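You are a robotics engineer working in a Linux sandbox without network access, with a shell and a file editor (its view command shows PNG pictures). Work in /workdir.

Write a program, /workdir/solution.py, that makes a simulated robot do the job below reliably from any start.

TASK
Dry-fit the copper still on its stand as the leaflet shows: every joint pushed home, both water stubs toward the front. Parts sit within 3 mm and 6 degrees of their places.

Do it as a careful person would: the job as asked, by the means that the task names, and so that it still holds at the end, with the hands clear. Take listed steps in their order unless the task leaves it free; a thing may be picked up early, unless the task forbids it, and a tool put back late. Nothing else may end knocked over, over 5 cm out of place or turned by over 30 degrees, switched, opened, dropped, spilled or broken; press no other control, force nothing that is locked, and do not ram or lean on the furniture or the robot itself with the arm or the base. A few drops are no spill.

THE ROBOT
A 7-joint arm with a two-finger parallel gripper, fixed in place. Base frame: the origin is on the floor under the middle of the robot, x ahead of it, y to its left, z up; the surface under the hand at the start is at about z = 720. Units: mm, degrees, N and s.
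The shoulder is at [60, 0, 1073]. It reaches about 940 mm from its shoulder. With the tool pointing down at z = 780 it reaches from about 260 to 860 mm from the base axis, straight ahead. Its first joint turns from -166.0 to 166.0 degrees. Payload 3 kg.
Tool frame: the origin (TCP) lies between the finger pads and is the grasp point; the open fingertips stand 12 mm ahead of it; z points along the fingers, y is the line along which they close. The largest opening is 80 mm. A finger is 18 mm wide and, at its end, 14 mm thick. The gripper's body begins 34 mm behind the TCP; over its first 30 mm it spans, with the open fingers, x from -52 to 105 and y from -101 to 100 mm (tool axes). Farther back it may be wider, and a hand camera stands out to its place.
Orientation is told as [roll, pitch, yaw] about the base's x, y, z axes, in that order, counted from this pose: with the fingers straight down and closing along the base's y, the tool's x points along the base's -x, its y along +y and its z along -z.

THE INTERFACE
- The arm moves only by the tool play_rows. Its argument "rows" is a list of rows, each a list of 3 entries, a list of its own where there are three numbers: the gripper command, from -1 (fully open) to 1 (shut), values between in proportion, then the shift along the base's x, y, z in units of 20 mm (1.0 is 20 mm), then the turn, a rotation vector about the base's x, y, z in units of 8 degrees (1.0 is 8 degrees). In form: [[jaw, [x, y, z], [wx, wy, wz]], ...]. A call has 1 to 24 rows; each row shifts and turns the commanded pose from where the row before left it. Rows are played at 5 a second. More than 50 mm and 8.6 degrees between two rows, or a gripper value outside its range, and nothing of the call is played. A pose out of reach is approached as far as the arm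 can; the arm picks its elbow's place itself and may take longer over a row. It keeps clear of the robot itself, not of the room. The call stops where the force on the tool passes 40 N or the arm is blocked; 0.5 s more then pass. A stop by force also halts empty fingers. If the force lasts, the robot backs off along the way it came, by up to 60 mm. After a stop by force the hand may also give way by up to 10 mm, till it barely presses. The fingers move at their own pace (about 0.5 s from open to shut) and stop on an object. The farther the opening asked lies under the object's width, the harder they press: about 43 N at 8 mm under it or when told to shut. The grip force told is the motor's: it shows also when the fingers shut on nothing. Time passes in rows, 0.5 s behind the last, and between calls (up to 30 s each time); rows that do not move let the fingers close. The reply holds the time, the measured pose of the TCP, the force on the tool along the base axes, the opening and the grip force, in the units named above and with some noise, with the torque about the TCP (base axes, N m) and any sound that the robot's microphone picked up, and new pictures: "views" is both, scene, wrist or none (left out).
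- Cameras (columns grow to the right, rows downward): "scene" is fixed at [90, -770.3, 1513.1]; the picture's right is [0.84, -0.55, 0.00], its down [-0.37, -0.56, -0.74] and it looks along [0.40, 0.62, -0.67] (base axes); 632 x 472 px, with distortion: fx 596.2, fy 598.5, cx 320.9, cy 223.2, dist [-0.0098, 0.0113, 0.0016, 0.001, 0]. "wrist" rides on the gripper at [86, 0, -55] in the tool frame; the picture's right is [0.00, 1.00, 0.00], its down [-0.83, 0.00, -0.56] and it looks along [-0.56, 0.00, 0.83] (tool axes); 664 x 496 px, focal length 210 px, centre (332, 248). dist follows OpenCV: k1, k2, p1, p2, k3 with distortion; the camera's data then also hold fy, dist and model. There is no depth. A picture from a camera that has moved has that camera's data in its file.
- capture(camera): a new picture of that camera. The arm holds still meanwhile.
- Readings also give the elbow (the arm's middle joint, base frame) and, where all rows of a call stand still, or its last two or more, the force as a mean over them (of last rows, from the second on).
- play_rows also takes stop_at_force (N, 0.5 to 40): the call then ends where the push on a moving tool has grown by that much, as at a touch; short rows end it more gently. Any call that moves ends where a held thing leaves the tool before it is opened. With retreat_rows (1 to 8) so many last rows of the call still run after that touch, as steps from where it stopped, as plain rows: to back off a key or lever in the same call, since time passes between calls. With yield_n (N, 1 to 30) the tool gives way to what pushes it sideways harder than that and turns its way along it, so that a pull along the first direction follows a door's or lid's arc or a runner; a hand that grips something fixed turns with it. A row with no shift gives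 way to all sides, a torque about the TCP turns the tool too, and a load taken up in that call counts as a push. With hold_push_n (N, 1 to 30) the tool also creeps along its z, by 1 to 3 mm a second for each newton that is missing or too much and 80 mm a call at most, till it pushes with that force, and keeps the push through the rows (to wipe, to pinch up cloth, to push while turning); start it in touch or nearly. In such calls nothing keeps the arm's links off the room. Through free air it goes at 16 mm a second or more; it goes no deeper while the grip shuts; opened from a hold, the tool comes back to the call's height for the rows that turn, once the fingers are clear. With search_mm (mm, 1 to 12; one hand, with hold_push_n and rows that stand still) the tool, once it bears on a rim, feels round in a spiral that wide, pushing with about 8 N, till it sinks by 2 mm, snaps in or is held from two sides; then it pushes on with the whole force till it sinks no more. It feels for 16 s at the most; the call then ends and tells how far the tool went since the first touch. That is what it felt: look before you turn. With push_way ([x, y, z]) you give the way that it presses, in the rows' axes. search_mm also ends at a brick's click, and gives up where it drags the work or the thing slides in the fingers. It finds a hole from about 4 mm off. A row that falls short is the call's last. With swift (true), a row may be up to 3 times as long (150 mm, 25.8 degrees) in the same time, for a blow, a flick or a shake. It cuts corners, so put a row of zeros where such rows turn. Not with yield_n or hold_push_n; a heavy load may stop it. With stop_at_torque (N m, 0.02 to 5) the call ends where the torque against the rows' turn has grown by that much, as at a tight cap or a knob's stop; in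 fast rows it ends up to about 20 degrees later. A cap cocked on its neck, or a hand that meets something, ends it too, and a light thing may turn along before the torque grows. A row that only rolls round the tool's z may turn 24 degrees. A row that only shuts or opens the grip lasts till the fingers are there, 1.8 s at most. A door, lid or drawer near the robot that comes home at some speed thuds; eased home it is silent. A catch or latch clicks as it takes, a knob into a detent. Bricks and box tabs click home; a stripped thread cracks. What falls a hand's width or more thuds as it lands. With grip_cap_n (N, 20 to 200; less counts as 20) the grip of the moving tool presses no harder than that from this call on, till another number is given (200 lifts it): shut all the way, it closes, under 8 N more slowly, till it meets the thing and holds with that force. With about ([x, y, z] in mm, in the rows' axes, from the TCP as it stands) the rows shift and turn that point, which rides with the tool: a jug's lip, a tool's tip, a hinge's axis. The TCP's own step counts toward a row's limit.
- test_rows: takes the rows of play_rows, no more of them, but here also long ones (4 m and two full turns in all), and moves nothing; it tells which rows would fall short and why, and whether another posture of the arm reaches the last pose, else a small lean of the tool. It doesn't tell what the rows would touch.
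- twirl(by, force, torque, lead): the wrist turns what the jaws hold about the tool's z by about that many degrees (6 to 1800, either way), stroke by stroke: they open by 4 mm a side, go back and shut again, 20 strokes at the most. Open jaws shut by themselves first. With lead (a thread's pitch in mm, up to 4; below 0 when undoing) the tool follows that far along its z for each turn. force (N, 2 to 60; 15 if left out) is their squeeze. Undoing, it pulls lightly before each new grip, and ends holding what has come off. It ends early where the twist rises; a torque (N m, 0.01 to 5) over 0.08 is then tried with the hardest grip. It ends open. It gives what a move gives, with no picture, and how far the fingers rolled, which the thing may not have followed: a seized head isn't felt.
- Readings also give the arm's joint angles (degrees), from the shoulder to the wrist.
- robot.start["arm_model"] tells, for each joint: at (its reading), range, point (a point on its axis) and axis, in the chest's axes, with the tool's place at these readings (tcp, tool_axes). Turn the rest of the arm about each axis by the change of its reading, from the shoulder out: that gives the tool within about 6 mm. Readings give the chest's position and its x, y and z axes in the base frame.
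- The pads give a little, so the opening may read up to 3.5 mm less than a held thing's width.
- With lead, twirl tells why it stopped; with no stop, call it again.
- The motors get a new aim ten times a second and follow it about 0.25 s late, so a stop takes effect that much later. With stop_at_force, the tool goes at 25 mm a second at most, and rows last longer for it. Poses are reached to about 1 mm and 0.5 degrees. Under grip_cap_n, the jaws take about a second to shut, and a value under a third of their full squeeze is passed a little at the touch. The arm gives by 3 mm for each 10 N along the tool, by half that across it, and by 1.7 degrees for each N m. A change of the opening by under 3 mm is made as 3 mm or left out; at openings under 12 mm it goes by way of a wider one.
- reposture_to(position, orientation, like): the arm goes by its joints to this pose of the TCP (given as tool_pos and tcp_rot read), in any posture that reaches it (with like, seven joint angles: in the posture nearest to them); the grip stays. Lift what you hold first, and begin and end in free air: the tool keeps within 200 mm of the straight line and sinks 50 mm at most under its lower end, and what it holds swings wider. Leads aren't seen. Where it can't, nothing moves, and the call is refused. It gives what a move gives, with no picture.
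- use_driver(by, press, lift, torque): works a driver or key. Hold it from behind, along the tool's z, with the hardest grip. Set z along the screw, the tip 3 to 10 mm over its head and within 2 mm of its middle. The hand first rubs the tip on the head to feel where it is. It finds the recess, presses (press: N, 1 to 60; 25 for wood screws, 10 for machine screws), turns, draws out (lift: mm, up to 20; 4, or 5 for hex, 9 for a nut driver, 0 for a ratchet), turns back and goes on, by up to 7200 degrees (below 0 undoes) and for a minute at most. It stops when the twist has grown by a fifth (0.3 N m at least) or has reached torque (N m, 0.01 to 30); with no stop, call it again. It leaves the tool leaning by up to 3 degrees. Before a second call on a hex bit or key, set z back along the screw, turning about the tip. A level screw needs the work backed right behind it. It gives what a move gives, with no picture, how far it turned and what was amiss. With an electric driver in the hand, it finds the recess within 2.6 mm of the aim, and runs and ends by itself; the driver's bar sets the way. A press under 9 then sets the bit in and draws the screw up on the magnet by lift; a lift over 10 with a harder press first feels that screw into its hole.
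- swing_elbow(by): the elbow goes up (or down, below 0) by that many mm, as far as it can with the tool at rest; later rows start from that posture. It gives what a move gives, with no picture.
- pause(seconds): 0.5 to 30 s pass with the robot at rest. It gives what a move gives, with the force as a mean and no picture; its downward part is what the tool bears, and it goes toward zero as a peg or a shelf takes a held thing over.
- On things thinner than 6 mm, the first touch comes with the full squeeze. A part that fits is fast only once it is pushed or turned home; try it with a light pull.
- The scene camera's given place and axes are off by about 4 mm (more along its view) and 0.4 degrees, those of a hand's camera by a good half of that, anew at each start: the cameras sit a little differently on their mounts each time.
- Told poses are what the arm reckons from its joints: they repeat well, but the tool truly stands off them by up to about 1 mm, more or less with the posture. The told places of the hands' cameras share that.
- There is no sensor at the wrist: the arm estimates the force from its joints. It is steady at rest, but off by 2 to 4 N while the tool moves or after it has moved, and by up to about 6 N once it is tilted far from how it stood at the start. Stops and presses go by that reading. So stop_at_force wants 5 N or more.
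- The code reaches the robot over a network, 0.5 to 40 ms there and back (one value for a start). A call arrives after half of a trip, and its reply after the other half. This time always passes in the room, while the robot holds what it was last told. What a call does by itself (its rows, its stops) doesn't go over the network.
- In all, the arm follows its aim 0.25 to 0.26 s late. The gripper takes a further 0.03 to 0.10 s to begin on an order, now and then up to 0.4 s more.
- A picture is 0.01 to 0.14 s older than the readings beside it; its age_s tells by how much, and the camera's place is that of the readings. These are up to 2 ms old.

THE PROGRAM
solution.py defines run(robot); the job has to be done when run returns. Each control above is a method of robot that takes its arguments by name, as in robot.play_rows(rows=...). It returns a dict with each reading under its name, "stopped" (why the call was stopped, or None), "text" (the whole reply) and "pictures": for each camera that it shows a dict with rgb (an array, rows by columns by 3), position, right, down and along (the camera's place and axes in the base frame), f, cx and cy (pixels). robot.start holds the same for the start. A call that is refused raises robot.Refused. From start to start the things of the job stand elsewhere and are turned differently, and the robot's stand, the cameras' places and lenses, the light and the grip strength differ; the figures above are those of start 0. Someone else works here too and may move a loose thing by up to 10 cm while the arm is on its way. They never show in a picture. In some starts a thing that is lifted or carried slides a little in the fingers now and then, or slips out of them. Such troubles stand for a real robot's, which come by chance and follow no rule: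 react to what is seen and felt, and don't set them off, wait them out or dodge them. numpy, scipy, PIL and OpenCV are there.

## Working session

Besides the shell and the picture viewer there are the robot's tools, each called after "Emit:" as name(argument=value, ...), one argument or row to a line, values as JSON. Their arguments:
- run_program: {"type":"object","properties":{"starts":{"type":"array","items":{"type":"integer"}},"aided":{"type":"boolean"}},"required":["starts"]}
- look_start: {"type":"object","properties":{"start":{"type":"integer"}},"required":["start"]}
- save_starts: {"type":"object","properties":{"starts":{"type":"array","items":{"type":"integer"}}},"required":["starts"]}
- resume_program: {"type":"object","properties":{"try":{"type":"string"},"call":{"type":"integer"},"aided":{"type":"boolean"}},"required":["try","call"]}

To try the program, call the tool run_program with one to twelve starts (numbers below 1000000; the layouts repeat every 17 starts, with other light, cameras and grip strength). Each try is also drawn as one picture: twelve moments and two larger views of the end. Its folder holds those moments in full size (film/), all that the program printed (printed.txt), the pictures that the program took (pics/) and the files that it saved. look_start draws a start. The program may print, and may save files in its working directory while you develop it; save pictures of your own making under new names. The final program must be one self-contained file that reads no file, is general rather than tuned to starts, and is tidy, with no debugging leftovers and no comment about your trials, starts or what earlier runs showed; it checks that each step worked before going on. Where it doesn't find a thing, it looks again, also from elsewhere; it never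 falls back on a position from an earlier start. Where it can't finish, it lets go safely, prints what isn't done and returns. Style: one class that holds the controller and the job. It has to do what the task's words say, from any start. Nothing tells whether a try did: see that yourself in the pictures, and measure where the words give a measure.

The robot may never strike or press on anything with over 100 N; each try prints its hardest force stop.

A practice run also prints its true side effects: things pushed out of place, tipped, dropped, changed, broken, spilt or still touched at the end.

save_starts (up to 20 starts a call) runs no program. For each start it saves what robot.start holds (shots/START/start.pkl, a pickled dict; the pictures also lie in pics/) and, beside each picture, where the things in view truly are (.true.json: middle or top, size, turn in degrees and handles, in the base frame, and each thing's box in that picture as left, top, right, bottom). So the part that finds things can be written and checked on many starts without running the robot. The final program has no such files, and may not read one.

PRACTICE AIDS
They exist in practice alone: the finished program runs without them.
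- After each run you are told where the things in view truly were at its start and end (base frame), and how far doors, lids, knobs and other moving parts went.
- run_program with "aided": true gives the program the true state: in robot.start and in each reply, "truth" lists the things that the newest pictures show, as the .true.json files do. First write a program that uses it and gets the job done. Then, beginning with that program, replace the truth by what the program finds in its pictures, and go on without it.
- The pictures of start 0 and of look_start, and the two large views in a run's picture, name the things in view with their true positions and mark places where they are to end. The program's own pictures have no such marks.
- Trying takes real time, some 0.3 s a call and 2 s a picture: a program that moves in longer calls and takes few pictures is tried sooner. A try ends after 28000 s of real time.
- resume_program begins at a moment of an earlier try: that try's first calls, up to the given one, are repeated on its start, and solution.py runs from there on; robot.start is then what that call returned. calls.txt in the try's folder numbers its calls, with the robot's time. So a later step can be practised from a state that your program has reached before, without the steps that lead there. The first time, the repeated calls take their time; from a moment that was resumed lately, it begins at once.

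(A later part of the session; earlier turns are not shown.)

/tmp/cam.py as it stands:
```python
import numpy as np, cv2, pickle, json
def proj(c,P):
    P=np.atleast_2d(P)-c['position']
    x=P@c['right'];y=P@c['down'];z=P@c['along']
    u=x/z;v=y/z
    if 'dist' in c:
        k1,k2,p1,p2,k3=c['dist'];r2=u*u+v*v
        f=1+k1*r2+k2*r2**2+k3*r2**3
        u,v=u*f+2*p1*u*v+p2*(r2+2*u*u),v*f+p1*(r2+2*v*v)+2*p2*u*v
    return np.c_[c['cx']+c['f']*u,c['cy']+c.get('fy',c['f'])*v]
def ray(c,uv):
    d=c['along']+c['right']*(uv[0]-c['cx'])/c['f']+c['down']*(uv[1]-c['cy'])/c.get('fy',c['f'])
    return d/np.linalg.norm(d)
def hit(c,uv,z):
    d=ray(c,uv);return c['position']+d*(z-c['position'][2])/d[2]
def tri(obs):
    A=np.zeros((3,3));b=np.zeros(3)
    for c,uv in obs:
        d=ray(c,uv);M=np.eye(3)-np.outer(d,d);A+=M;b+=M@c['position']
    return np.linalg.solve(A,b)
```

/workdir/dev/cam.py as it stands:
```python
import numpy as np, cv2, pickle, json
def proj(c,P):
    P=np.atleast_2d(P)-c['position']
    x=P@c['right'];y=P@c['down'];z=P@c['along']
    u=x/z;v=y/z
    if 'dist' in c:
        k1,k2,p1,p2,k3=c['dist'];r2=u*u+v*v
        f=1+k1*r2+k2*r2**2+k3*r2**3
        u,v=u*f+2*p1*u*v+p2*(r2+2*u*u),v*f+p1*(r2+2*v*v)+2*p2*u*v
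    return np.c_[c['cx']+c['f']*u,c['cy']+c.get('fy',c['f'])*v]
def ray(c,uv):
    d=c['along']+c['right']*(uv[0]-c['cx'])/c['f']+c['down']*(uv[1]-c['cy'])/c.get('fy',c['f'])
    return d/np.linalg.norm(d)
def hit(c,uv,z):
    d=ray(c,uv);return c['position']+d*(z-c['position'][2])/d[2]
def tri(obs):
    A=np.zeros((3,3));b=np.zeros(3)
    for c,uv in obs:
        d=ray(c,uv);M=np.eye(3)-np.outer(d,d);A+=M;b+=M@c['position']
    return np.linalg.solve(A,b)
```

Emit:
run_program(
  starts=[0],
)

```text
start 0: the program ran to its end; ended at 141 s after 148 calls; force stops 1, the hardest at 40 N; side effects: none; picture: runs/005_start0/film.png
truly, at the start (base frame, mm): riveted copper boiler middle [579.0, 306.0, 774.0], turned 149.0 degrees; vapour cone middle [339.0, 268.0, 761.0], turned 165.0 degrees; still collar middle [565.0, 120.0, 745.0], turned -90.0 degrees; still cap middle [470.0, 120.0, 745.0], turned -90.0 degrees; column tube middle [344.0, -240.0, 772.0], turned -65.0 degrees; column reducer middle [380.0, 120.0, 766.0], turned -90.0 degrees; copper stub middle [491.0, -435.0, 755.0], turned -170.0 degrees; long condenser pipe middle [575.0, -390.0, 869.0], turned -90.0 degrees; jacket tee middle [490.0, -312.0, 761.0], turned -90.0 degrees; water jacket middle [575.0, -465.0, 792.0], turned -90.0 degrees; jacket tee middle [589.0, -544.0, 749.0], turned -28.0 degrees; copper stub middle [400.0, -335.0, 748.0], turned -90.0 degrees; copper stub middle [400.0, -405.0, 748.0], turned -90.0 degrees; swan neck middle [359.0, -20.0, 749.0], turned 75.0 degrees; still stand middle [500.0, -95.0, 772.0], turned -90.0 degrees; still kit board middle [465.0, -95.0, 751.0], turned -90.0 degrees
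truly, at the end (base frame, mm): riveted copper boiler middle [579.0, 306.0, 774.0], turned 149.0 degrees; vapour cone middle [339.0, 268.0, 761.0], turned 165.0 degrees; still collar middle [565.0, 120.0, 745.0], turned -90.0 degrees; still cap middle [470.0, 120.0, 745.0], turned -90.0 degrees; column tube middle [344.0, -240.0, 772.0], turned -65.0 degrees; column reducer middle [380.0, 120.0, 766.0], turned -90.0 degrees; copper stub middle [491.0, -435.0, 755.0], turned -170.0 degrees; long condenser pipe middle [575.0, -390.0, 869.0], turned -90.0 degrees; jacket tee middle [490.0, -312.0, 761.0], turned -90.0 degrees; water jacket middle [575.0, -465.0, 792.0], turned -90.0 degrees; jacket tee middle [589.0, -544.0, 749.0], turned -28.0 degrees; copper stub middle [400.0, -335.0, 748.0], turned -90.0 degrees; copper stub middle [400.0, -405.0, 748.0], turned -90.0 degrees; swan neck middle [359.0, -20.0, 749.0], turned 75.0 degrees; yellow polishing cloth middle [770.0, -184.0, 738.0], its own corners [[742.0, -173.0, 721.0], [727.0, -279.0, 732.0], [777.0, -256.0, 721.0], [861.0, -65.0, 721.0]], 31% lying open; still stand middle [500.0, -95.0, 772.0], turned -90.0 degrees
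over [ 0.   0.2 -0.2] [0.0, 0.0, 0.0]
over [-0.2 -0.3  0.1] [-0.1, 0.2, 60.1]
over [-0.6  0.   0. ] [0.2, -0.2, -59.9]
over [0.1 0.3 1.4] [0.1, 0.1, 89.7]
over [ 0.   0.9 -1.6] [-0.4, -0.1, -89.9]
socket [ 0.4  0.4 -1. ] [0.1, 0.0, -0.1]
socket [0.2 0.3 0.4] [-0.1, -0.1, -0.1]
socket [ 0.6 -0.1 -0.7] [0.1, 0.3, 0.0]
pins [-0.1  0.9 -0.1] [-0.1, 0.1, 0.0]
pins [ 0.1 -0.8  0.3] [0.1, -0.3, 40.1]
collar [-0.1 -0.4 -0.3] [0.1, -0.3, 0.1]
collar [-0.5  0.6 -0.1] [0.0, 0.4, 0.1]
collar [0.7 0.2 0. ] [-0.3, -0.1, 0.1]
cap [-0.1 -0.2 -0.1] [-0.1, 0.0, -30.0]
cap [ 0.6 -0.1 -0.2] [-0.1, 0.0, -30.0]
reducer [1.1 0.8 0.1] [0.0, 0.2, -0.2]
reducer [-0.8  0.   0.5] [-0.3, -0.2, -0.2]
reducer [-1.   0.8  0.2] [0.4, -0.2, -0.2]
cone [ 0.4 -0.7  0. ] [0.1, 0.4, 0.3]
cone [-0.6  0.4 -0.2] [-0.1, -0.1, -0.2]
boiler [ 0.   0.2 -0.1] [0.1, -0.1, 0.2]
boiler [-0.5 -0.4  0.3] [0.1, -0.1, -0.3]
boiler [-0.3 -0.3  0.3] [0.2, 0.0, 89.7]
stopped stopped in row 4: the force on the tool passed its limit at 40 N (the readings are from after the stop); the commanded pose is now the measured one
swan [1.7 1.7 4.2] [-0.1, 0.2, -14.8]
swan [-0.3  0.2  0.3] [-0.3, -0.1, 74.8]
swan [-1.   0.6 -0.3] [0.0, -0.1, -14.9]
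tube [0.7 0.6 0.1] [-0.3, 0.0, -0.1]
tube [-0.2  0.7  0. ] [0.2, -0.2, 0.3]
stub [ 0.3  0.8 -0.3] [0.1, -0.1, -59.7]
stub [ 0.  -0.8  0.3] [0.1, 0.3, -89.9]
tee [0.3 0.1 0.4] [0.0, -0.1, -0.2]
tee [-0.3  0.1  0.1] [0.0, 0.0, 59.8]
tee [-0.3  0.3  0.4] [0.1, -0.2, 0.2]
stub3 [0.5 0.3 0.1] [0.0, -0.2, 0.3]
pipe [ 0.  -0.1 -0.4] [0.3, 0.1, -0.3]
pipe [-0.1 -0.6  0.3] [0.0, -0.3, 0.1]
```

```bash
cd /workdir; python3 - <<'E'
import sys; sys.path.insert(0,'dev')
from cam import *
P=pickle.load(open('runs/005_start0/pics.pkl','rb'))
C=dict(socket=([500,-190,790],45),pins=([500,-35,745],90),collar=([565,120,745],42),cap=([470,120,745],42),reducer=([380,120,766],48),cone=([339,268,761],75),boiler=([579,306,774],85),swan=([359,-20,749],95),tube=([344,-240,772],52),stub=([400,-335,748],34),tee=([490,-312,761],40),stub3=([491,-435,755],34),pipe=([575,-390,990],34))
def look(p,X,r,N=400):
    d=np.array(X)-p['position'];D=np.linalg.norm(d);d/=D
    rt=np.cross(d,[0,0,1.]);rt/=np.linalg.norm(rt);dn=np.cross(d,rt)
    t=np.linspace(-r,r,N)
    G=np.array(X)+t[None,:,None]*rt+t[:,None,None]*dn
    uv=proj(p,G.reshape(-1,3)).reshape(N,N,2).astype(np.float32)-0.5
    return cv2.remap(p['rgb'],uv[...,0],uv[...,1],cv2.INTER_CUBIC)
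ims=[]
for i,p in enumerate(P):
    if p['name'] in C:
        im=look(p,*C[p['name']]).copy(); cv2.putText(im,f"{i} {p['name']}",(5,18),0,0.6,(255,255,0),2); ims.append(im)
while len(ims)%5: ims.append(ims[0]*0)
rows=[np.hstack(ims[i:i+5]) for i in range(0,len(ims),5)]
cv2.imwrite('/tmp/a.png',np.vstack(rows[:3])[...,::-1]);cv2.imwrite('/tmp/b.png',np.vstack(rows[3:])[...,::-1])
E
```

```text
(no output)
```

View /tmp/a.png

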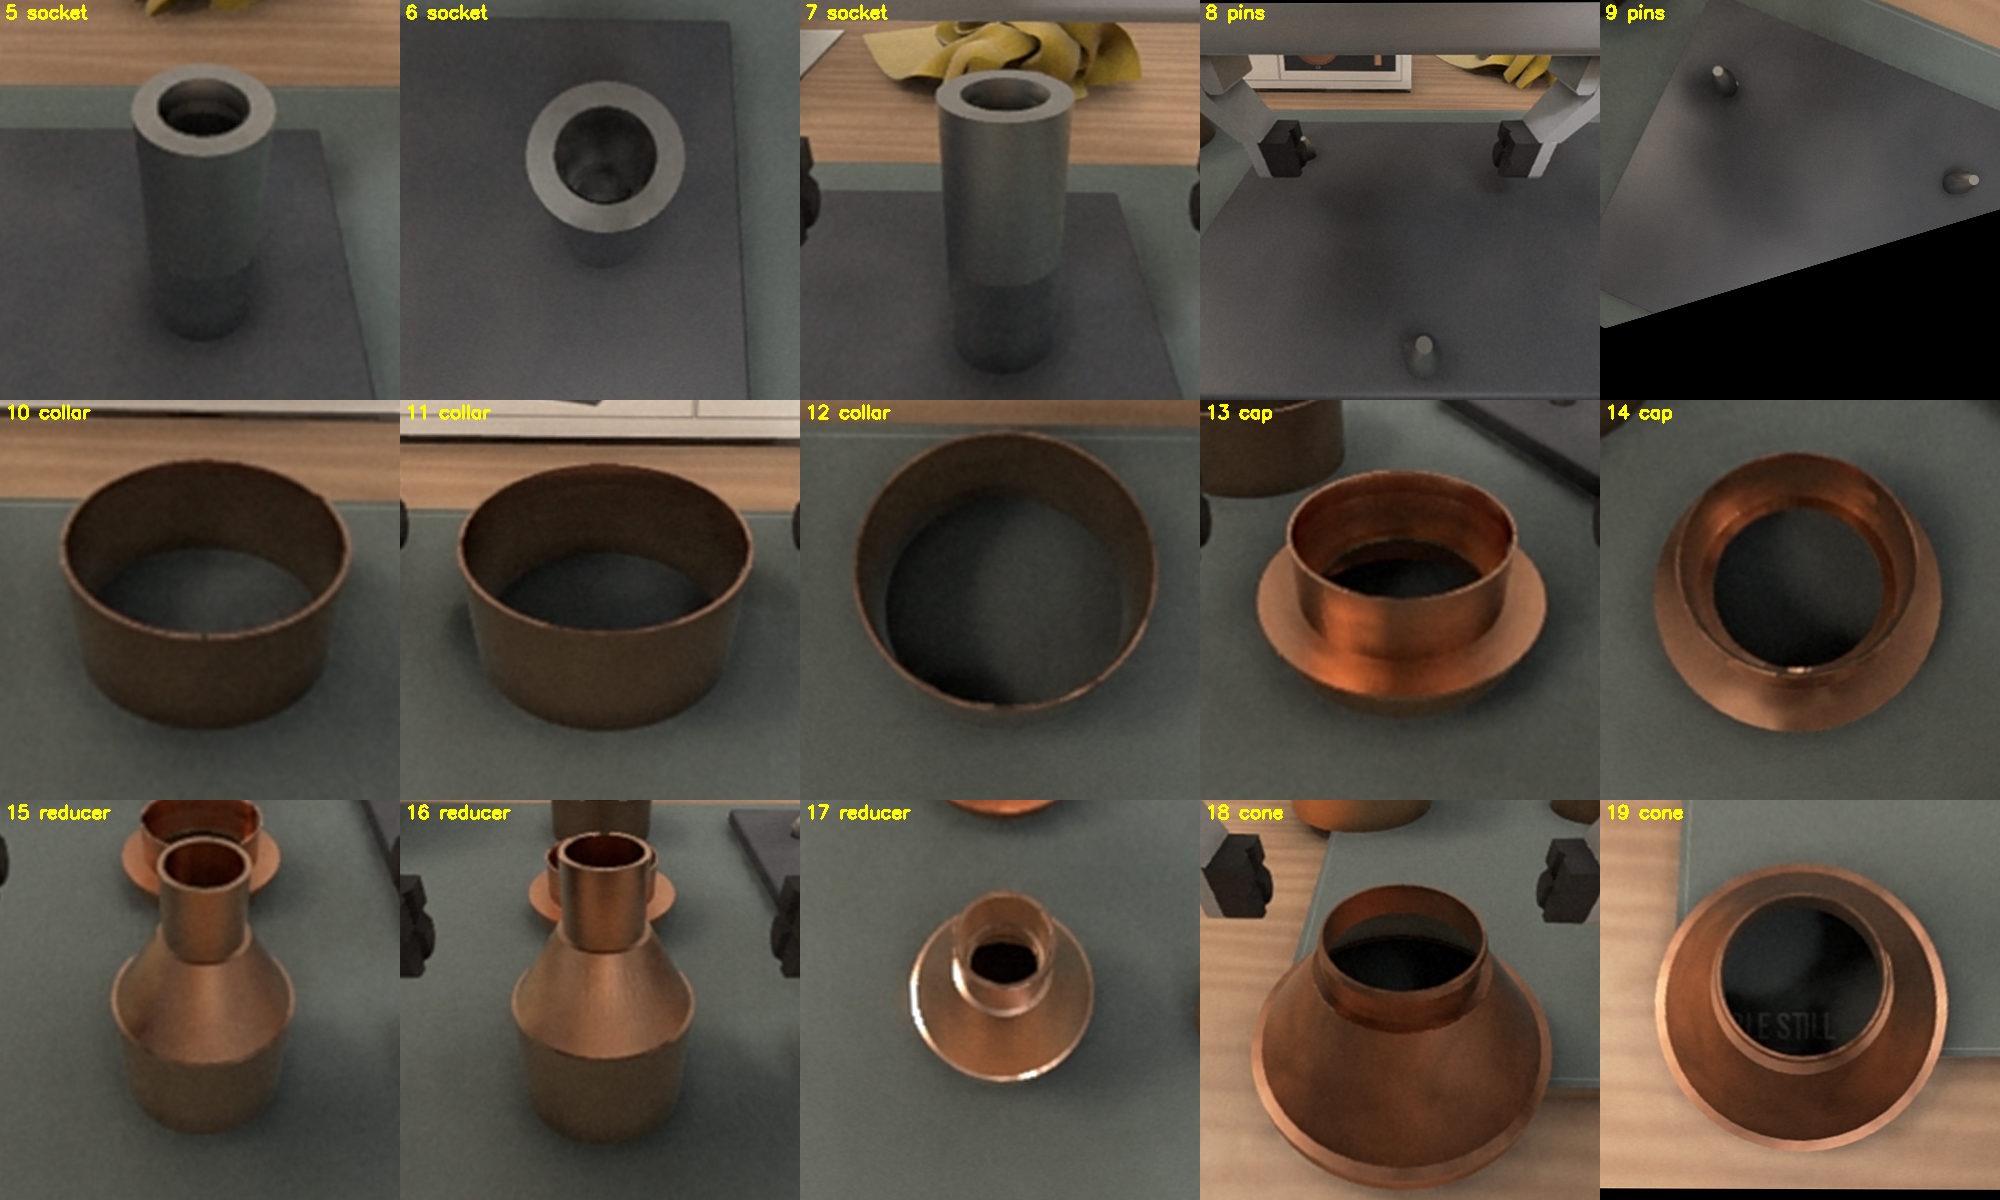

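View /tmp/b.png

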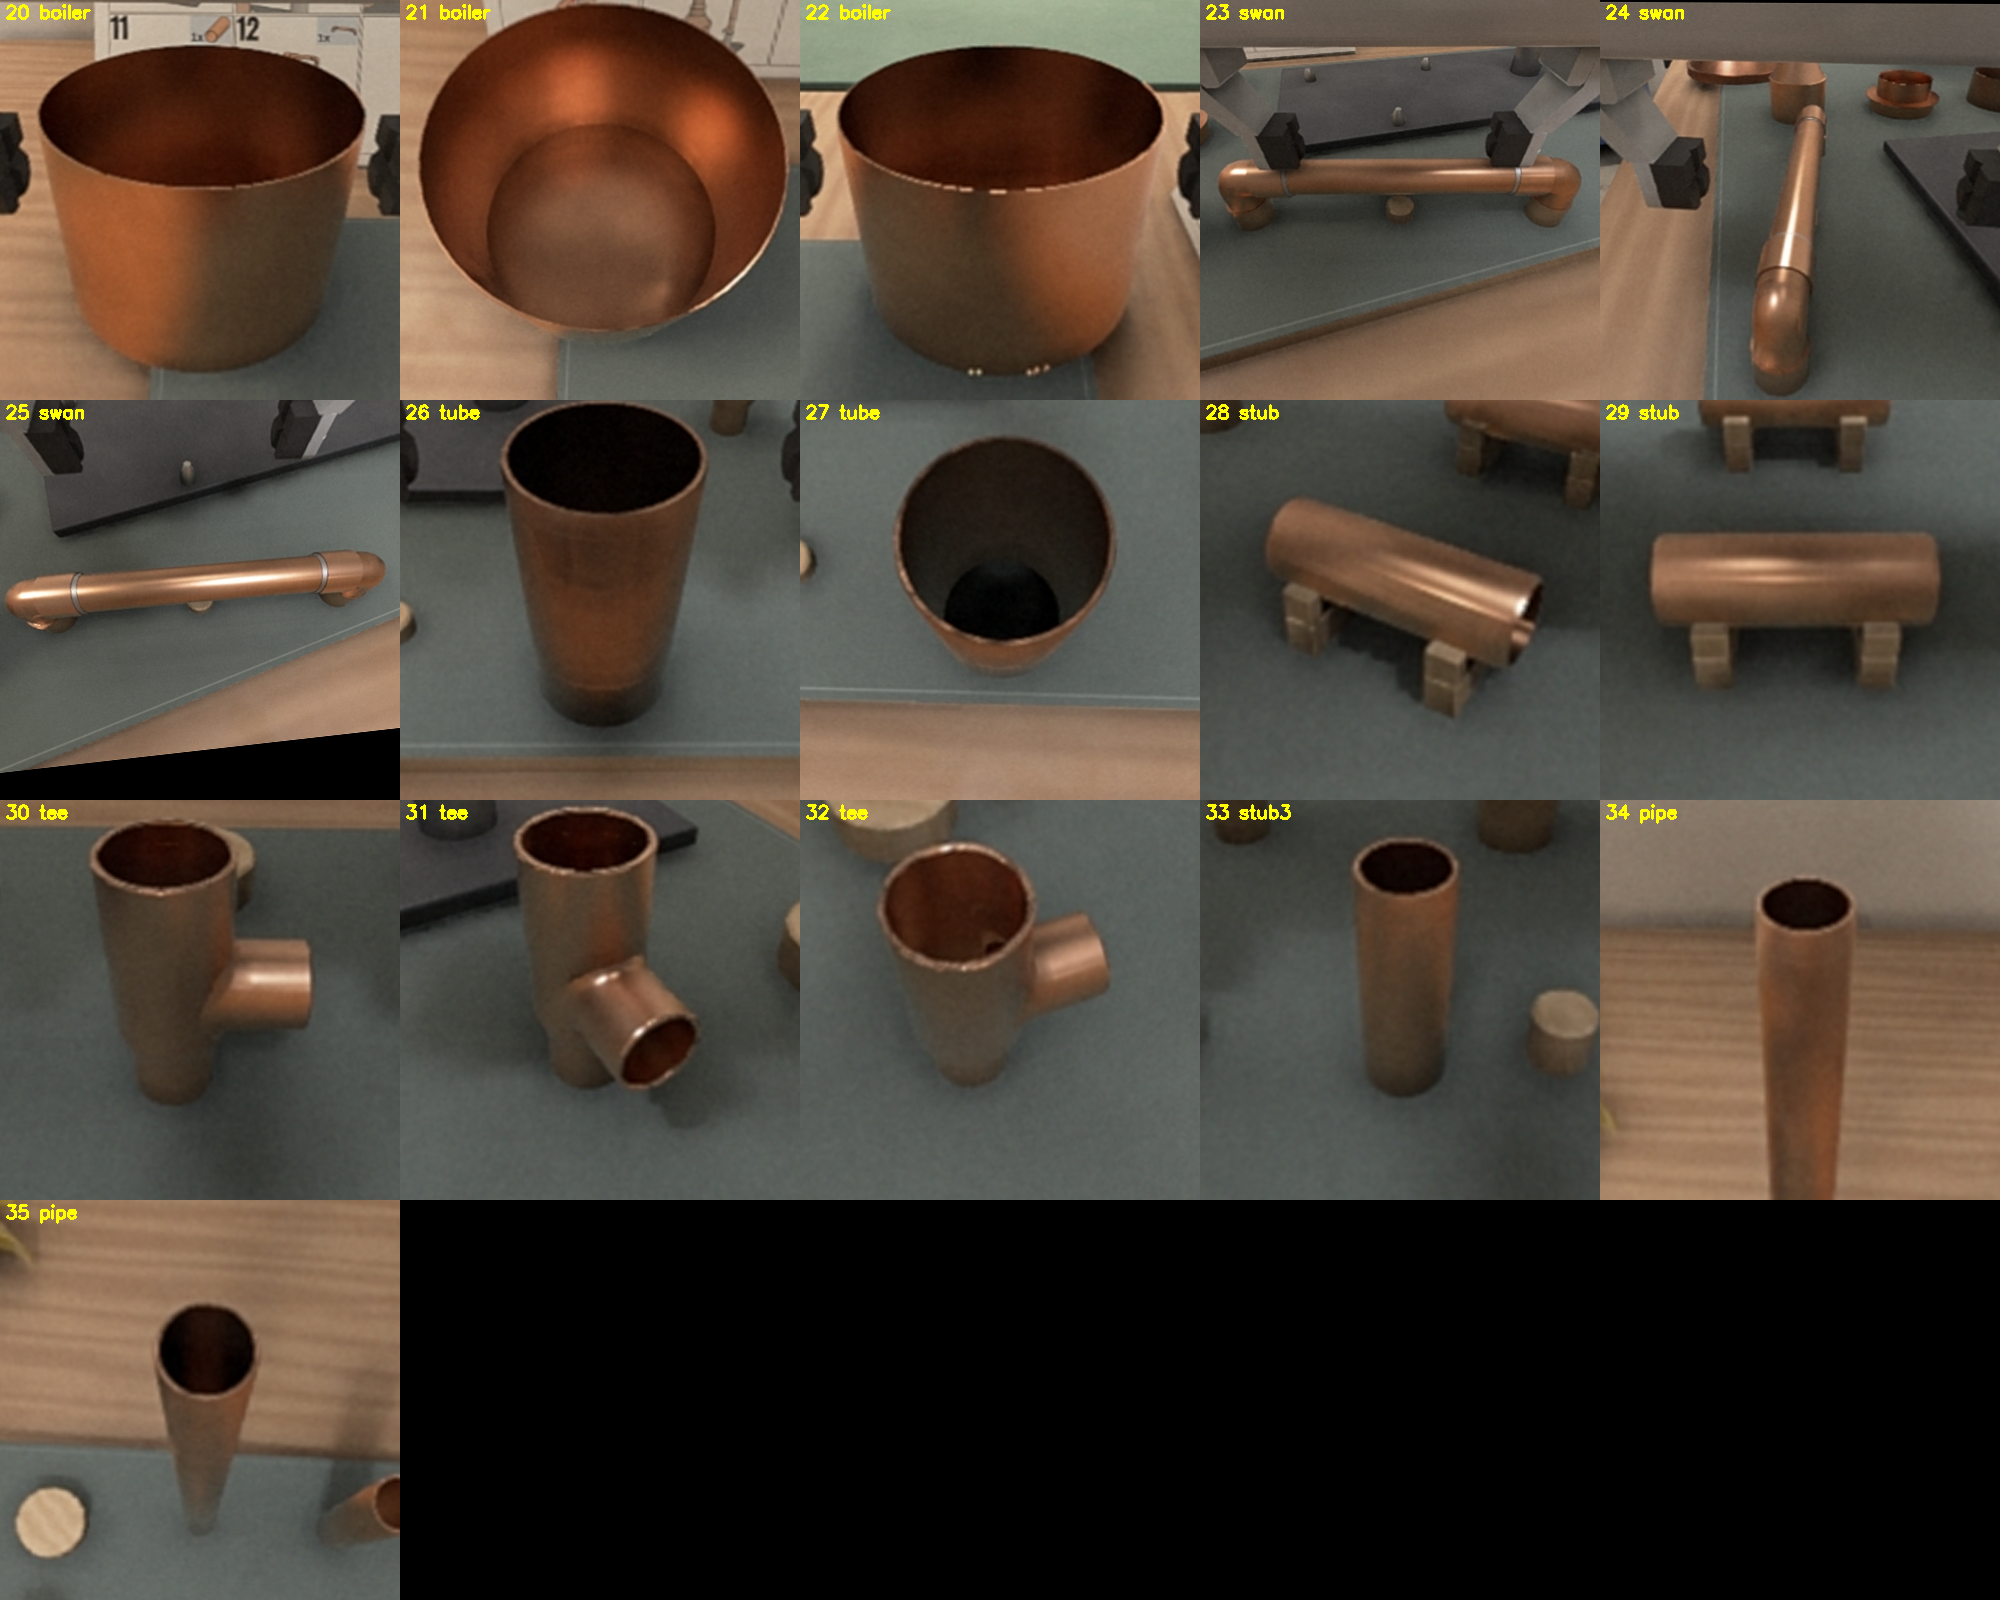

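```bash
cd /workdir; cat > dev/base.py <<'E'
import numpy as np, pickle, time
from scipy.spatial.transform import Rotation as Rot
np.set_printoptions(precision=2,suppress=True,linewidth=200)
R0=np.diag([-1.,1,-1])
def Rof(rpy): return Rot.from_euler('xyz',rpy,degrees=True).as_matrix()@R0
class B:
    def __init__(s,robot,jaw=-1):
        s.r=robot; s.last=robot.start; s.jaw=jaw; s.pics=[]; s.cp=s.p; s.cR=s.R
    @property
    def p(s): return np.array(s.last['tool_pos'],float)
    @property
    def R(s): return Rof(s.last['tcp_rot'])
    def say(s,tag=''):
        L=s.last; print(f"{tag} t={L['t']} p={s.p} r={L['tcp_rot']} F={L.get('mean force',L['contact_force'])} M={L['moment']} w={L['width']} g={L['finger_force']} st={L['stopped']}", [l for l in L['text'].split('\n') if l.split(':')[0] not in ('t','tool_pos','tcp_rot','contact_force','moment','width','finger_force','joint angles','elbow','chest position','chest axes','mean force',"joints allow a turn about the tool's z of",'truth','stopped')])
    def rows(s,rows,**k):
        s.last=s.r.play_rows(rows=rows,**k)
        for r in rows:
            s.cp=s.cp+np.array(r[1])*20; s.cR=Rot.from_rotvec(np.radians(np.array(r[2])*8)).as_matrix()@s.cR
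        if s.last['stopped'] or 'hold_push_n' in k or 'yield_n' in k: s.cp=s.p; s.cR=s.R
        return s.last
    def move(s,p,R=None,v=40,w=8,still=0,**k):
        R=s.cR if R is None else R
        d=np.array(p,float)-s.cp; rv=np.degrees(Rot.from_matrix(R@s.cR.T).as_rotvec())
        n=int(max(1,np.ceil(np.linalg.norm(d)/v),np.ceil(np.linalg.norm(rv)/w)))
        rows=[[s.jaw,list(d/n/20),list(rv/n/8)]]*n+[[s.jaw,[0,0,0],[0,0,0]]]*still
        while rows:
            s.rows(rows[:24],**k); rows=rows[24:]
            if s.last['stopped']: break
        return s.last
    def still(s,n=2,**k): return s.rows([[s.jaw,[0,0,0],[0,0,0]]]*n,**k)
    def grip(s,w,**k):
        s.jaw=1-w/40; s.still(3,**k)
    def cap(s,c='wrist',name=''):
        r=s.r.capture(camera=c); P=dict(r['pictures'][c]); P['tool_pos']=s.p; P['R']=s.R; P['name']=name; s.pics.append(P); s.truth=r.get('truth'); s.save(); return P
    def tr(s,*names):
        T=s.truth['things'] if isinstance(s.truth,dict) else s.truth
        for t in T:
            if any(n in t['name'] for n in names): print('    TRUE',t['name'],t['centre'],t['yaw'],t['tilt'],t['foot_top_z'])
    def save(s): pickle.dump(s.pics,open('pics.pkl','wb'))
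    def over(s,p,R,z):
        s.move([*s.cp[:2],max(z,s.cp[2])]); s.move([p[0],p[1],max(z,p[2])],R); s.move(p,R,still=2)
E
cat dev/base.py > solution.py; cat >> solution.py <<'E'
def run(robot):
    b=B(robot)
    b.move([450,0,950],still=2); b.say('a')
    for i in range(3): b.still(3); b.say('still')
    for d in (0.3,0.3,0.3,0.3,-0.3,-0.3,-0.3,-0.3):
        b.move(b.cp+[d,d,d]); print(b.cp, b.p-b.cp)
    b.grip(30)
    # boiler by its wall
    R=Rof([0,0,0])
    b.over([579,306-59.4,835],R,900); b.move([579,306-59.4,805],v=10,still=2); b.say('at wall')
    b.grip(0); b.say('shut')
    b.move(b.cp+[0,0,50],v=10,still=3); b.say('lifted'); b.cap(name='boiler held'); b.tr('boiler')
    b.move([500,-40-59.4,860],v=25,still=3); b.say('over'); b.cap(name='boiler over'); b.tr('boiler')
    b.move([500,-40-59.4,805],v=5,stop_at_force=8); b.say('down'); b.cap(); b.tr('boiler')
    b.still(10,hold_push_n=15); b.say('push')
    b.grip(30); b.say('open'); b.move(b.cp+[0,0,50],v=20,still=2); b.cap(); b.tr('boiler')
    b.grip(80)
    def stack(name,src,zg,zguess,push=25,w=80,off=(0,0)):
        b.grip(w)
        b.over([*src,zg+30],R,max(900,b.cp[2])); b.move([*src,zg],v=10,still=2); b.say(name+' at'); b.cap(name=name+' pre')
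        b.grip(0); b.say('shut')
        b.move(b.cp+[0,0,40],v=10,still=3); b.say('lifted'); b.cap(name=name+' held'); b.tr(name)
        b.over([500+off[0],-40+off[1],zguess+10],R,zguess+30); b.say('over'); b.cap(name=name+' over'); b.tr(name)
        b.move(b.cp-[0,0,45],v=3,stop_at_force=6); b.say('touch')
        b.still(10,hold_push_n=8); b.say('push8')
        b.still(10,hold_push_n=push,search_mm=4); b.say('search')
        b.still(10,hold_push_n=push); b.say('push')
        b.grip(w); b.say('open'); b.move(b.cp+[0,0,30],v=20,still=2); b.cap(name=name+' done'); b.tr(name,'boiler')
    stack('cone',(339,268),790-2,827+56)
    stack('collar',(565,120),752,877+20)
    stack('cap',(470,120),755,893+23)
    stack('tube',(344,-240),800,910+68,w=65)
    stack('reducer',(380,120),794,980+62,w=50)
    stack('stub',(491,-435),770,1025+38,w=40)
    b.cap('scene')
E
```

```text
(no output)
```

Emit:
run_program(
  starts=[0],
  aided=true,
)

```text
start 0: the program ran to its end; ended at 280 s after 150 calls; force stops 3, the hardest at 52 N; side effects: none; picture: runs/006_start0/film.png
truly, at the start (base frame, mm): riveted copper boiler middle [579.0, 306.0, 774.0], turned 149.0 degrees; vapour cone middle [339.0, 268.0, 761.0], turned 165.0 degrees; still collar middle [565.0, 120.0, 745.0], turned -90.0 degrees; still cap middle [470.0, 120.0, 745.0], turned -90.0 degrees; column tube middle [344.0, -240.0, 772.0], turned -65.0 degrees; column reducer middle [380.0, 120.0, 766.0], turned -90.0 degrees; copper stub middle [491.0, -435.0, 755.0], turned -170.0 degrees; long condenser pipe middle [575.0, -390.0, 869.0], turned -90.0 degrees; jacket tee middle [490.0, -312.0, 761.0], turned -90.0 degrees; water jacket middle [575.0, -465.0, 792.0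], turned -90.0 degrees; jacket tee middle [589.0, -544.0, 749.0], turned -28.0 degrees; copper stub middle [400.0, -335.0, 748.0], turned -90.0 degrees; copper stub middle [400.0, -405.0, 748.0], turned -90.0 degrees; swan neck middle [359.0, -20.0, 749.0], turned 75.0 degrees; still stand middle [500.0, -95.0, 772.0], turned -90.0 degrees; still kit board middle [465.0, -95.0, 751.0], turned -90.0 degrees
truly, at the end (base frame, mm): riveted copper boiler middle [481.0, 124.0, 781.0], turned 89.0 degrees; vapour cone middle [482.0, 118.0, 844.0], turned 98.0 degrees; still collar middle [496.0, -40.0, 755.0], turned -118.0 degrees; column tube middle [500.0, -40.0, 782.0], turned -66.0 degrees; column reducer middle [501.0, -39.0, 828.0], turned -90.0 degrees; copper stub middle [501.0, -39.0, 872.0], turned -168.0 degrees; long condenser pipe middle [575.0, -390.0, 869.0], turned -90.0 degrees; jacket tee middle [490.0, -312.0, 761.0], turned -90.0 degrees; water jacket middle [575.0, -465.0, 792.0], turned -90.0 degrees; jacket tee middle [589.0, -544.0, 749.0], turned -28.0 degrees; copper stub middle [400.0, -335.0, 748.0], turned -90.0 degrees; copper stub middle [400.0, -405.0, 748.0], turned -90.0 degrees; swan neck middle [359.0, -20.0, 749.0], turned 75.0 degrees; still stand middle [500.0, -95.0, 772.0], turned -90.0 degrees; still kit board middle [465.0, -95.0, 751.0], turned -90.0 degrees; yellow polishing cloth middle [770.0, -184.0, 738.0], its own corners [[742.0, -173.0, 721.0], [727.0, -279.0, 732.0], [777.0, -256.0, 721.0], [861.0, -65.0, 721.0]], 31% lying open
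r: 3, the hardest at 52 N']
open t=236.8 p=[501.  -39.7 856.8] r=[0.1, 0.0, 0.1] F=[-1.14, -1.07, 1.61] M=[0.11, -0.4, -0.03] w=49.8 g=0.0 st=None ['stops so far: 3, the hardest at 52 N']
    TRUE riveted copper boiler [481.0, 124.0, 781.0] 89.0 6 [732.0, 829.0]
    TRUE column reducer [500.0, -39.0, 828.0] -90.0 0 [794.0, 862.0]
stub at t=247.1 p=[ 489.8 -433.7  767. ] r=[-0.2, 0.0, 0.1] F=[-0.57, -1.71, 0.59] M=[0.11, -0.16, 0.01] w=39.8 g=0.1 st=None ['stops so far: 3, the hardest at 52 N']
shut t=248.4 p=[ 489.8 -433.7  766.9] r=[-0.2, 0.0, 0.1] F=[-0.91, -1.76, 0.48] M=[0.09, -0.17, 0.02] w=15.0 g=43.3 st=None ['stops so far: 3, the hardest at 52 N']
lifted t=250.3 p=[ 489.5 -434.7  807.1] r=[-0.2, 0.0, 0.1] F=[-0.58, -1.42, 1.32] M=[0.12, -0.12, -0.05] w=15.0 g=43.3 st=None ['stops so far: 3, the hardest at 52 N']
    TRUE copper stub [491.0, -434.0, 795.0] -168.0 0 [772.0, 819.0]
    TRUE copper stub [400.0, -335.0, 748.0] -90.0 90 [738.0, 757.0]
    TRUE copper stub [400.0, -405.0, 748.0] -90.0 90 [738.0, 757.0]
over t=256.1 p=[ 498.7  -38.9 1069.6] r=[-0.2, 0.0, 0.1] F=[-0.29, -1.04, 0.26] M=[0.22, -0.17, 0.03] w=15.0 g=42.6 st=None ['stops so far: 3, the hardest at 52 N']
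    TRUE copper stub [500.0, -39.0, 1058.0] -168.0 0 [1035.0, 1081.0]
    TRUE copper stub [400.0, -335.0, 748.0] -90.0 90 [738.0, 757.0]
    TRUE copper stub [400.0, -405.0, 748.0] -90.0 90 [738.0, 757.0]
touch t=259.6 p=[ 499.3  -39.  1025.4] r=[-0.2, 0.0, 0.1] F=[0.1, -2.1, 0.7] M=[0.26, 0.03, -0.03] w=15.0 g=43.6 st=None ['stops so far: 3, the hardest at 52 N']
push8 t=262.1 p=[499.  -39.2 999.4] r=[-0.2, 0.0, 0.1] F=[-0.11, -1.08, 0.4] M=[-0.03, -0.05, 0.02] w=15.0 g=43.2 st=None ['stops so far: 3, the hardest at 52 N']
search t=274.7 p=[499.  -39.6 919.7] r=[-0.2, 0.0, 0.1] F=[-0.45, -0.83, 1.59] M=[0.04, -0.34, -0.04] w=15.0 g=42.6 st=None ['stops so far: 3, the hardest at 52 N']
push t=277.2 p=[499.9 -39.7 884.1] r=[-0.1, -0.2, 0.1] F=[-2.66, -1.24, 8.74] M=[0.25, 0.03, 0.12] w=15.0 g=42.9 st=None ['stops so far: 3, the hardest at 52 N']
open t=279.1 p=[500.1 -39.7 884.1] r=[-0.1, -0.2, 0.1] F=[-0.26, -0.59, 1.24] M=[0.07, -0.06, -0.18] w=40.0 g=0.2 st=None ['stops so far: 3, the hardest at 52 N']
    TRUE riveted copper boiler [481.0, 124.0, 781.0] 89.0 6 [732.0, 829.0]
    TRUE copper stub [501.0, -39.0, 872.0] -168.0 0 [849.0, 895.0]
    TRUE copper stub [400.0, -335.0, 748.0] -90.0 90 [738.0, 757.0]
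    TRUE copper stub [400.0, -405.0, 748.0] -90.0 90 [738.0, 757.0]
```

```bash
cd /workdir; head -50 runs/006_start0/printed.txt | cut -c1-330
```

```text
a t=1.7 p=[449.9   0.4 949.9] r=[0.0, 0.0, 0.0] F=[0.45, -0.98, 0.58] M=[0.34, -0.2, 0.05] w=80.0 g=0.1 st=None []
still t=2.9 p=[449.9   0.3 950. ] r=[0.0, 0.0, 0.0] F=[0.13, -2.06, 1.13] M=[0.33, -0.2, 0.05] w=80.0 g=0.1 st=None []
still t=4.0 p=[449.9   0.3 950. ] r=[0.0, 0.0, 0.0] F=[0.12, -2.05, 1.11] M=[0.35, -0.21, 0.04] w=80.0 g=0.0 st=None []
still t=5.1 p=[449.9   0.3 950. ] r=[0.0, 0.0, 0.0] F=[0.09, -2.04, 1.08] M=[0.33, -0.21, 0.05] w=80.0 g=0.1 st=None []
[450.3   0.3 950.3] [-0.4  0.  -0.3]
[450.6   0.6 950.6] [-0.1 -0.2 -0.5]
[450.9   0.9 950.9] [0.3 0.4 0.2]
[451.2   1.2 951.2] [-0.   0.1 -0.1]
[450.9   0.9 950.9] [0.3 0.4 0.2]
[450.6   0.6 950.6] [ 0.4  0.1 -0.3]
[450.3   0.3 950.3] [ 0.2 -0.2  0.3]
[450.  -0. 950.] [ 0.7  0.1 -0.7]
at wall t=17.9 p=[579.4 246.4 805.3] r=[0.0, 0.0, 0.0] F=[-0.3, -1.47, -0.09] M=[0.14, -0.07, -0.14] w=29.8 g=0.1 st=None []
shut t=19.3 p=[579.4 246.5 805.4] r=[0.1, -0.1, 0.0] F=[-0.06, -1.72, -0.48] M=[0.3, -0.06, -0.15] w=2.5 g=43.0 st=None []
lifted t=21.4 p=[579.3 245.8 855. ] r=[0.0, 0.1, 0.0] F=[1.01, -1.2, -2.71] M=[-0.05, 0.02, -0.06] w=2.5 g=42.7 st=None []
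    TRUE riveted copper boiler [579.0, 305.0, 824.0] 149.0 0 [781.0, 867.0]
over t=25.5 p=[499.5 -99.9 859.7] r=[0.0, 0.1, 0.0] F=[-0.53, -0.06, -2.88] M=[-0.26, -0.07, -0.06] w=2.5 g=43.0 st=None []
    TRUE riveted copper boiler [499.0, -41.0, 828.0] 149.0 0 [785.0, 871.0]
down t=28.4 p=[500.2 -99.9 815.7] r=[0.2, 0.0, 0.0] F=[0.0, 0.2, -1.8] M=[-0.08, -0.18, 0.1] w=2.5 g=42.9 st=stopped in row 12: the force on the tool changed by as much as was asked; the commanded pose now lies on the row's line, as far along as the tool got ["stopped in row 12: the force on the tool changed by as much as was as
    TRUE riveted copper boiler [500.0, -41.0, 785.0] 149.0 0 [742.0, 827.0]
push t=30.9 p=[500.2 -99.9 815.5] r=[0.3, -0.1, 0.1] F=[-3.89, 1.21, 10.73] M=[-0.01, -0.12, 0.11] w=2.5 g=42.7 st=None []
open t=33.1 p=[500.2 -99.9 815.7] r=[0.2, 0.0, 0.0] F=[-0.6, -0.01, 0.42] M=[0.03, -0.1, 0.05] w=29.5 g=0.1 st=None []
    TRUE riveted copper boiler [500.0, -41.0, 784.0] 149.0 0 [742.0, 827.0]
cone at t=43.7 p=[337.8 268.  782.9] r=[-0.5, 0.1, -0.2] F=[-0.1, -1.6, 1.35] M=[0.29, -0.27, 0.05] w=80.0 g=0.2 st=None []
shut t=44.7 p=[340.  269.1 789.5] r=[-0.1, -0.2, -0.4] F=[-0.66, -2.66, 9.41] M=[0.3, -0.25, -0.1] w=58.8 g=42.7 st=stopped in row 2: the force on the tool passed its limit at 40 N (the readings are from after the stop); the commanded pose is now the measured one ['stops so far: 1, the hardest at 40 N', 'stopped in row 2: the fo
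lifted t=46.6 p=[339.7 268.3 829.1] r=[-0.4, -0.3, -0.4] F=[-0.7, -2.23, -0.87] M=[0.32, -0.14, -0.06] w=58.8 g=43.2 st=None ['stops so far: 1, the hardest at 40 N']
    TRUE vapour cone [340.0, 268.0, 801.0] 168.0 1 [771.0, 830.0]
over t=52.7 p=[500.2 -40.4 893.2] r=[-0.2, -0.1, -0.2] F=[0.83, -1.67, -0.48] M=[0.13, -0.05, -0.06] w=58.8 g=42.4 st=None ['stops so far: 1, the hardest at 40 N']
    TRUE vapour cone [501.0, -40.0, 864.0] 168.0 1 [835.0, 894.0]
touch t=54.4 p=[500.3 -40.4 880. ] r=[-0.3, -0.2, -0.2] F=[0.9, -0.9, -1.4] M=[0.29, -0.14, -0.21] w=52.5 g=43.3 st=stopped in row 6: the force on the tool changed by as much as was asked; the commanded pose now lies on the row's line, as far along as the tool got ['stops so far: 1, the hardest at 40 N', "stopped in row 6: the f
push8 t=56.9 p=[500.3 -40.4 878.7] r=[-0.2, -0.2, -0.2] F=[-1.59, -1.56, 6.25] M=[0.31, -0.18, -0.12] w=52.5 g=42.6 st=None ['stops so far: 1, the hardest at 40 N']
search t=73.6 p=[499.6 -43.6 878.9] r=[0.5, -0.3, -0.3] F=[-1.78, 0.07, 7.01] M=[0.61, -0.15, 0.29] w=52.5 g=43.6 st=None ['the tool went since the first touch: [-0.8, -3.2, 0.1]', 'stops so far: 1, the hardest at 40 N']
push t=76.1 p=[499.9 -42.4 878.2] r=[-0.1, -0.3, -0.6] F=[-6.96, 10.56, 22.3] M=[0.16, 0.01, -0.02] w=52.5 g=42.9 st=None ['stops so far: 1, the hardest at 40 N']
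open t=78.8 p=[499.9 -42.2 878. ] r=[-0.1, -0.3, -0.6] F=[-1.09, -0.33, 0.61] M=[0.06, -0.21, -0.01] w=79.5 g=0.0 st=None ['stops so far: 1, the hardest at 40 N']
    TRUE riveted copper boiler [500.0, -41.0, 784.0] 158.0 0 [742.0, 827.0]
    TRUE vapour cone [500.0, -42.0, 848.0] 168.0 0 [819.0, 877.0]
collar at t=86.9 p=[564.6 116.3 744.3] r=[0.0, 0.0, -0.2] F=[-2.77, -1.45, 6.13] M=[0.02, -0.22, 0.12] w=79.5 g=0.0 st=None ['stops so far: 1, the hardest at 40 N']
shut t=88.2 p=[565.4 116.7 744.5] r=[0.0, -0.1, -0.3] F=[-0.44, -1.36, 4.64] M=[0.07, -0.35, -0.02] w=57.1 g=42.8 st=None ['stops so far: 1, the hardest at 40 N']
lifted t=90.1 p=[564.5 116.8 782.2] r=[0.0, 0.3, -0.3] F=[-0.99, -0.61, -0.51] M=[0.18, -0.29, -0.11] w=57.1 g=42.9 st=None ['stops so far: 1, the hardest at 40 N']
    TRUE still collar [564.0, 117.0, 782.0] -90.0 0 [769.0, 796.0]
over t=94.1 p=[499.4 -43.6 897.4] r=[0.0, 0.3, -0.3] F=[-1.06, -0.33, 0.29] M=[0.05, -0.14, 0.03] w=57.1 g=42.8 st=None ['stops so far: 1, the hardest at 40 N']
    TRUE still collar [499.0, -43.0, 898.0] -90.0 0 [885.0, 911.0]
touch t=96.3 p=[499.3 -42.8 877.5] r=[0.0, 0.2, -0.3] F=[-1.3, 0.5, 1.9] M=[-0.13, -0.32, 0.06] w=57.1 g=43.4 st=stopped in row 8: the force on the tool changed by as much as was asked; the commanded pose now lies on the row's line, as far along as the tool got ['stops so far: 1, the hardest at 40 N', "stopped in row 8: the forc
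push8 t=98.8 p=[499.4 -42.8 877.5] r=[0.0, 0.2, -0.3] F=[-2.2, 1.58, 7.45] M=[-0.1, -0.3, 0.06] w=57.1 g=42.9 st=None ['stops so far: 1, the hardest at 40 N']
search t=115.6 p=[499.7 -38.3 877.5] r=[0.0, 0.0, -1.9] F=[-0.04, 0.17, 8.3] M=[-0.01, -0.17, -0.08] w=57.1 g=42.9 st=None ['the tool went since the first touch: [0.1, 4.6, -0.1]', 'stops so far: 1, the hardest at 40 N']
push t=118.1 p=[499.9 -38.4 877.4] r=[0.0, -0.2, -1.9] F=[-4.63, -0.73, 23.64] M=[0.0, -0.13, -0.09] w=57.1 g=43.2 st=None ['stops so far: 1, the hardest at 40 N']
open t=120.3 p=[499.7 -38.4 877.4] r=[0.0, -0.2, -2.0] F=[-0.47, -1.46, 0.37] M=[0.02, -0.29, -0.03] w=80.0 g=0.0 st=None ['stops so far: 1, the hardest at 40 N']
    TRUE riveted copper boiler [499.0, -39.0, 784.0] 165.0 0 [742.0, 827.0]
    TRUE still collar [499.0, -38.0, 878.0] -92.0 0 [865.0, 891.0]
cap at t=127.1 p=[475.  121.3 858.6] r=[-0.4, -0.1, -0.4] F=[0.6, -1.8, 5.0] M=[0.17, -0.05, -0.15] w=80.0 g=0.7 st=stopped in row 3: the force on the tool passed its limit at 52 N (the readings are from after the stop); the commanded pose is now the measured one ['stops so far: 3, the hardest at 52 N', 'stopped in row 3: the fo
```

```bash
cd /workdir; sed -n 51,90p runs/006_start0/printed.txt | sed 's/st=.*//' | cut -c1-200
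```

```text
shut t=128.4 p=[477.2 119.  868.8] r=[1.2, -0.8, -0.3] F=[-1.42, -7.73, 24.18] M=[0.93, -0.06, -0.04] w=63.1 g=40.6 
lifted t=130.4 p=[473.7 120.9 897.2] r=[-0.1, -0.1, -0.3] F=[-0.49, -1.27, -1.24] M=[0.14, -0.05, 0.03] w=56.9 g=43.1 
    TRUE still cap [487.0, 211.0, 748.0] -102.0 5 [731.0, 764.0]
over t=133.9 p=[499.1 -40.5 925.2] r=[0.1, -0.1, -0.2] F=[-0.25, -1.63, -0.02] M=[0.21, -0.16, 0.03] w=56.9 g=43.0 
    TRUE still cap [487.0, 211.0, 748.0] -102.0 5 [731.0, 764.0]
touch t=137.5 p=[499.  -40.5 879.9] r=[0.1, -0.1, -0.2] F=[-1.4, -0.5, -0.5] M=[0.01, -0.27, -0.1] w=56.9 g=42.6 
push8 t=140.0 p=[498.9 -40.  857.2] r=[0.0, -0.1, -0.1] F=[-0.32, -1.14, 0.71] M=[0.06, -0.06, 0.19] w=56.9 g=42.8 
search t=152.5 p=[498.5 -40.2 776.8] r=[0.1, -0.1, -0.2] F=[0.02, -1.0, 0.6] M=[0.07, -0.01, 0.19] w=56.9 g=42.8 
push t=155.0 p=[499.3 -40.6 754.3] r=[0.0, 0.0, 0.0] F=[-2.54, -0.99, 13.73] M=[0.05, 0.26, 0.25] w=56.9 g=43.3 
open t=157.4 p=[499.2 -40.6 754.4] r=[0.0, 0.1, -0.1] F=[-0.37, -1.41, 1.04] M=[0.05, -0.23, 0.07] w=80.0 g=0.1 
    TRUE riveted copper boiler [474.0, 126.0, 781.0] 91.0 6 [731.0, 830.0]
    TRUE still cap [487.0, 211.0, 747.0] -102.0 4 [731.0, 763.0]
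tube at t=165.9 p=[ 343.7 -239.4  791.4] r=[0.0, 0.1, -0.1] F=[-1.36, -0.79, 1.29] M=[0.1, -0.26, 0.01] w=65.0 g=0.0 
shut t=167.2 p=[ 343.6 -239.3  791.4] r=[0.0, 0.1, -0.1] F=[-1.34, -1.11, 1.81] M=[0.15, -0.21, -0.03] w=40.9 g=42.9 
lifted t=169.2 p=[ 343.4 -239.3  830.5] r=[0.0, 0.1, -0.1] F=[-1.2, -0.33, -1.46] M=[0.17, -0.21, -0.15] w=40.9 g=43.3 
    TRUE column tube [344.0, -239.0, 812.0] -65.0 0 [772.0, 852.0]
over t=173.9 p=[499.7 -39.4 979.4] r=[0.0, 0.1, -0.1] F=[-0.41, -1.34, -0.67] M=[0.18, -0.29, 0.04] w=40.9 g=42.9 
    TRUE column tube [500.0, -39.0, 960.0] -65.0 0 [920.0, 1000.0]
touch t=177.4 p=[500.  -39.3 934.6] r=[0.0, 0.1, -0.1] F=[0.7, -1.2, 0.5] M=[0.12, 0.0, 0.06] w=40.9 g=42.9 
push8 t=179.9 p=[500.1 -40.  917.8] r=[0.0, 0.1, -0.1] F=[-0.36, -1.82, 0.31] M=[0.1, -0.2, 0.0] w=40.9 g=44.1 
search t=192.5 p=[500.2 -39.9 838. ] r=[0.0, 0.1, -0.1] F=[-0.84, -1.57, -0.1] M=[0.02, -0.29, 0.01] w=40.9 g=42.9 
push t=195.0 p=[500.1 -40.2 801.1] r=[0.0, 0.0, -0.1] F=[-3.51, -0.96, 8.26] M=[0.22, -0.08, -0.01] w=40.9 g=43.2 
open t=196.8 p=[500.  -40.1 801.1] r=[0.0, 0.1, -0.1] F=[-0.21, -1.78, 0.63] M=[0.2, 0.01, -0.05] w=65.0 g=0.0 
    TRUE riveted copper boiler [474.0, 126.0, 781.0] 91.0 6 [731.0, 830.0]
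    TRUE column tube [500.0, -40.0, 782.0] -65.0 0 [742.0, 822.0]
reducer at t=204.9 p=[379.7 120.7 785.4] r=[0.1, -0.3, 0.1] F=[-2.44, -0.1, 4.72] M=[0.01, -0.29, 0.1] w=49.9 g=0.1 
shut t=206.2 p=[381.8 121.3 792.6] r=[0.1, -0.3, 0.2] F=[-1.98, 0.75, 21.5] M=[-0.22, 0.0, -0.01] w=21.6 g=40.7 
lifted t=208.1 p=[379.6 120.8 824.8] r=[0.1, 0.0, 0.1] F=[-0.59, -2.07, -1.38] M=[0.18, -0.27, -0.22] w=18.8 g=38.6 
    TRUE column reducer [379.0, 121.0, 796.0] -90.0 0 [762.0, 830.0]
over t=214.0 p=[ 499.7  -39.3 1043.1] r=[0.1, 0.0, 0.1] F=[-0.93, -1.09, -0.04] M=[0.07, -0.24, -0.08] w=18.8 g=39.0 
    TRUE column reducer [499.0, -39.0, 1014.0] -90.0 0 [980.0, 1048.0]
touch t=217.6 p=[500.  -39.7 998.1] r=[0.1, 0.0, 0.1] F=[0.1, -2.6, 0.5] M=[0.13, -0.05, -0.07] w=18.8 g=39.1 
push8 t=220.1 p=[500.  -39.8 976.4] r=[0.1, 0.0, 0.1] F=[0.07, -1.61, -0.23] M=[0.12, -0.11, 0.14] w=18.8 g=38.8 
search t=232.6 p=[500.1 -39.4 896.3] r=[0.1, 0.0, 0.1] F=[-0.5, -1.2, 0.32] M=[0.15, 0.03, 0.13] w=18.8 g=39.1 
push t=235.1 p=[500.9 -39.8 856.8] r=[0.2, 0.0, 0.1] F=[-0.9, -1.7, 5.67] M=[0.03, -0.35, 0.04] w=18.8 g=39.1 
open t=236.8 p=[501.  -39.7 856.8] r=[0.1, 0.0, 0.1] F=[-1.14, -1.07, 1.61] M=[0.11, -0.4, -0.03] w=49.8 g=0.0 
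    TRUE riveted copper boiler [481.0, 124.0, 781.0] 89.0 6 [732.0, 829.0]
    TRUE column reducer [500.0, -39.0, 828.0] -90.0 0 [794.0, 862.0]
stub at t=247.1 p=[ 489.8 -433.7  767. ] r=[-0.2, 0.0, 0.1] F=[-0.57, -1.71, 0.59] M=[0.11, -0.16, 0.01] w=39.8 g=0.1 
shut t=248.4 p=[ 489.8 -433.7  766.9] r=[-0.2, 0.0, 0.1] F=[-0.91, -1.76, 0.48] M=[0.09, -0.17, 0.02] w=15.0 g=43.3 
```

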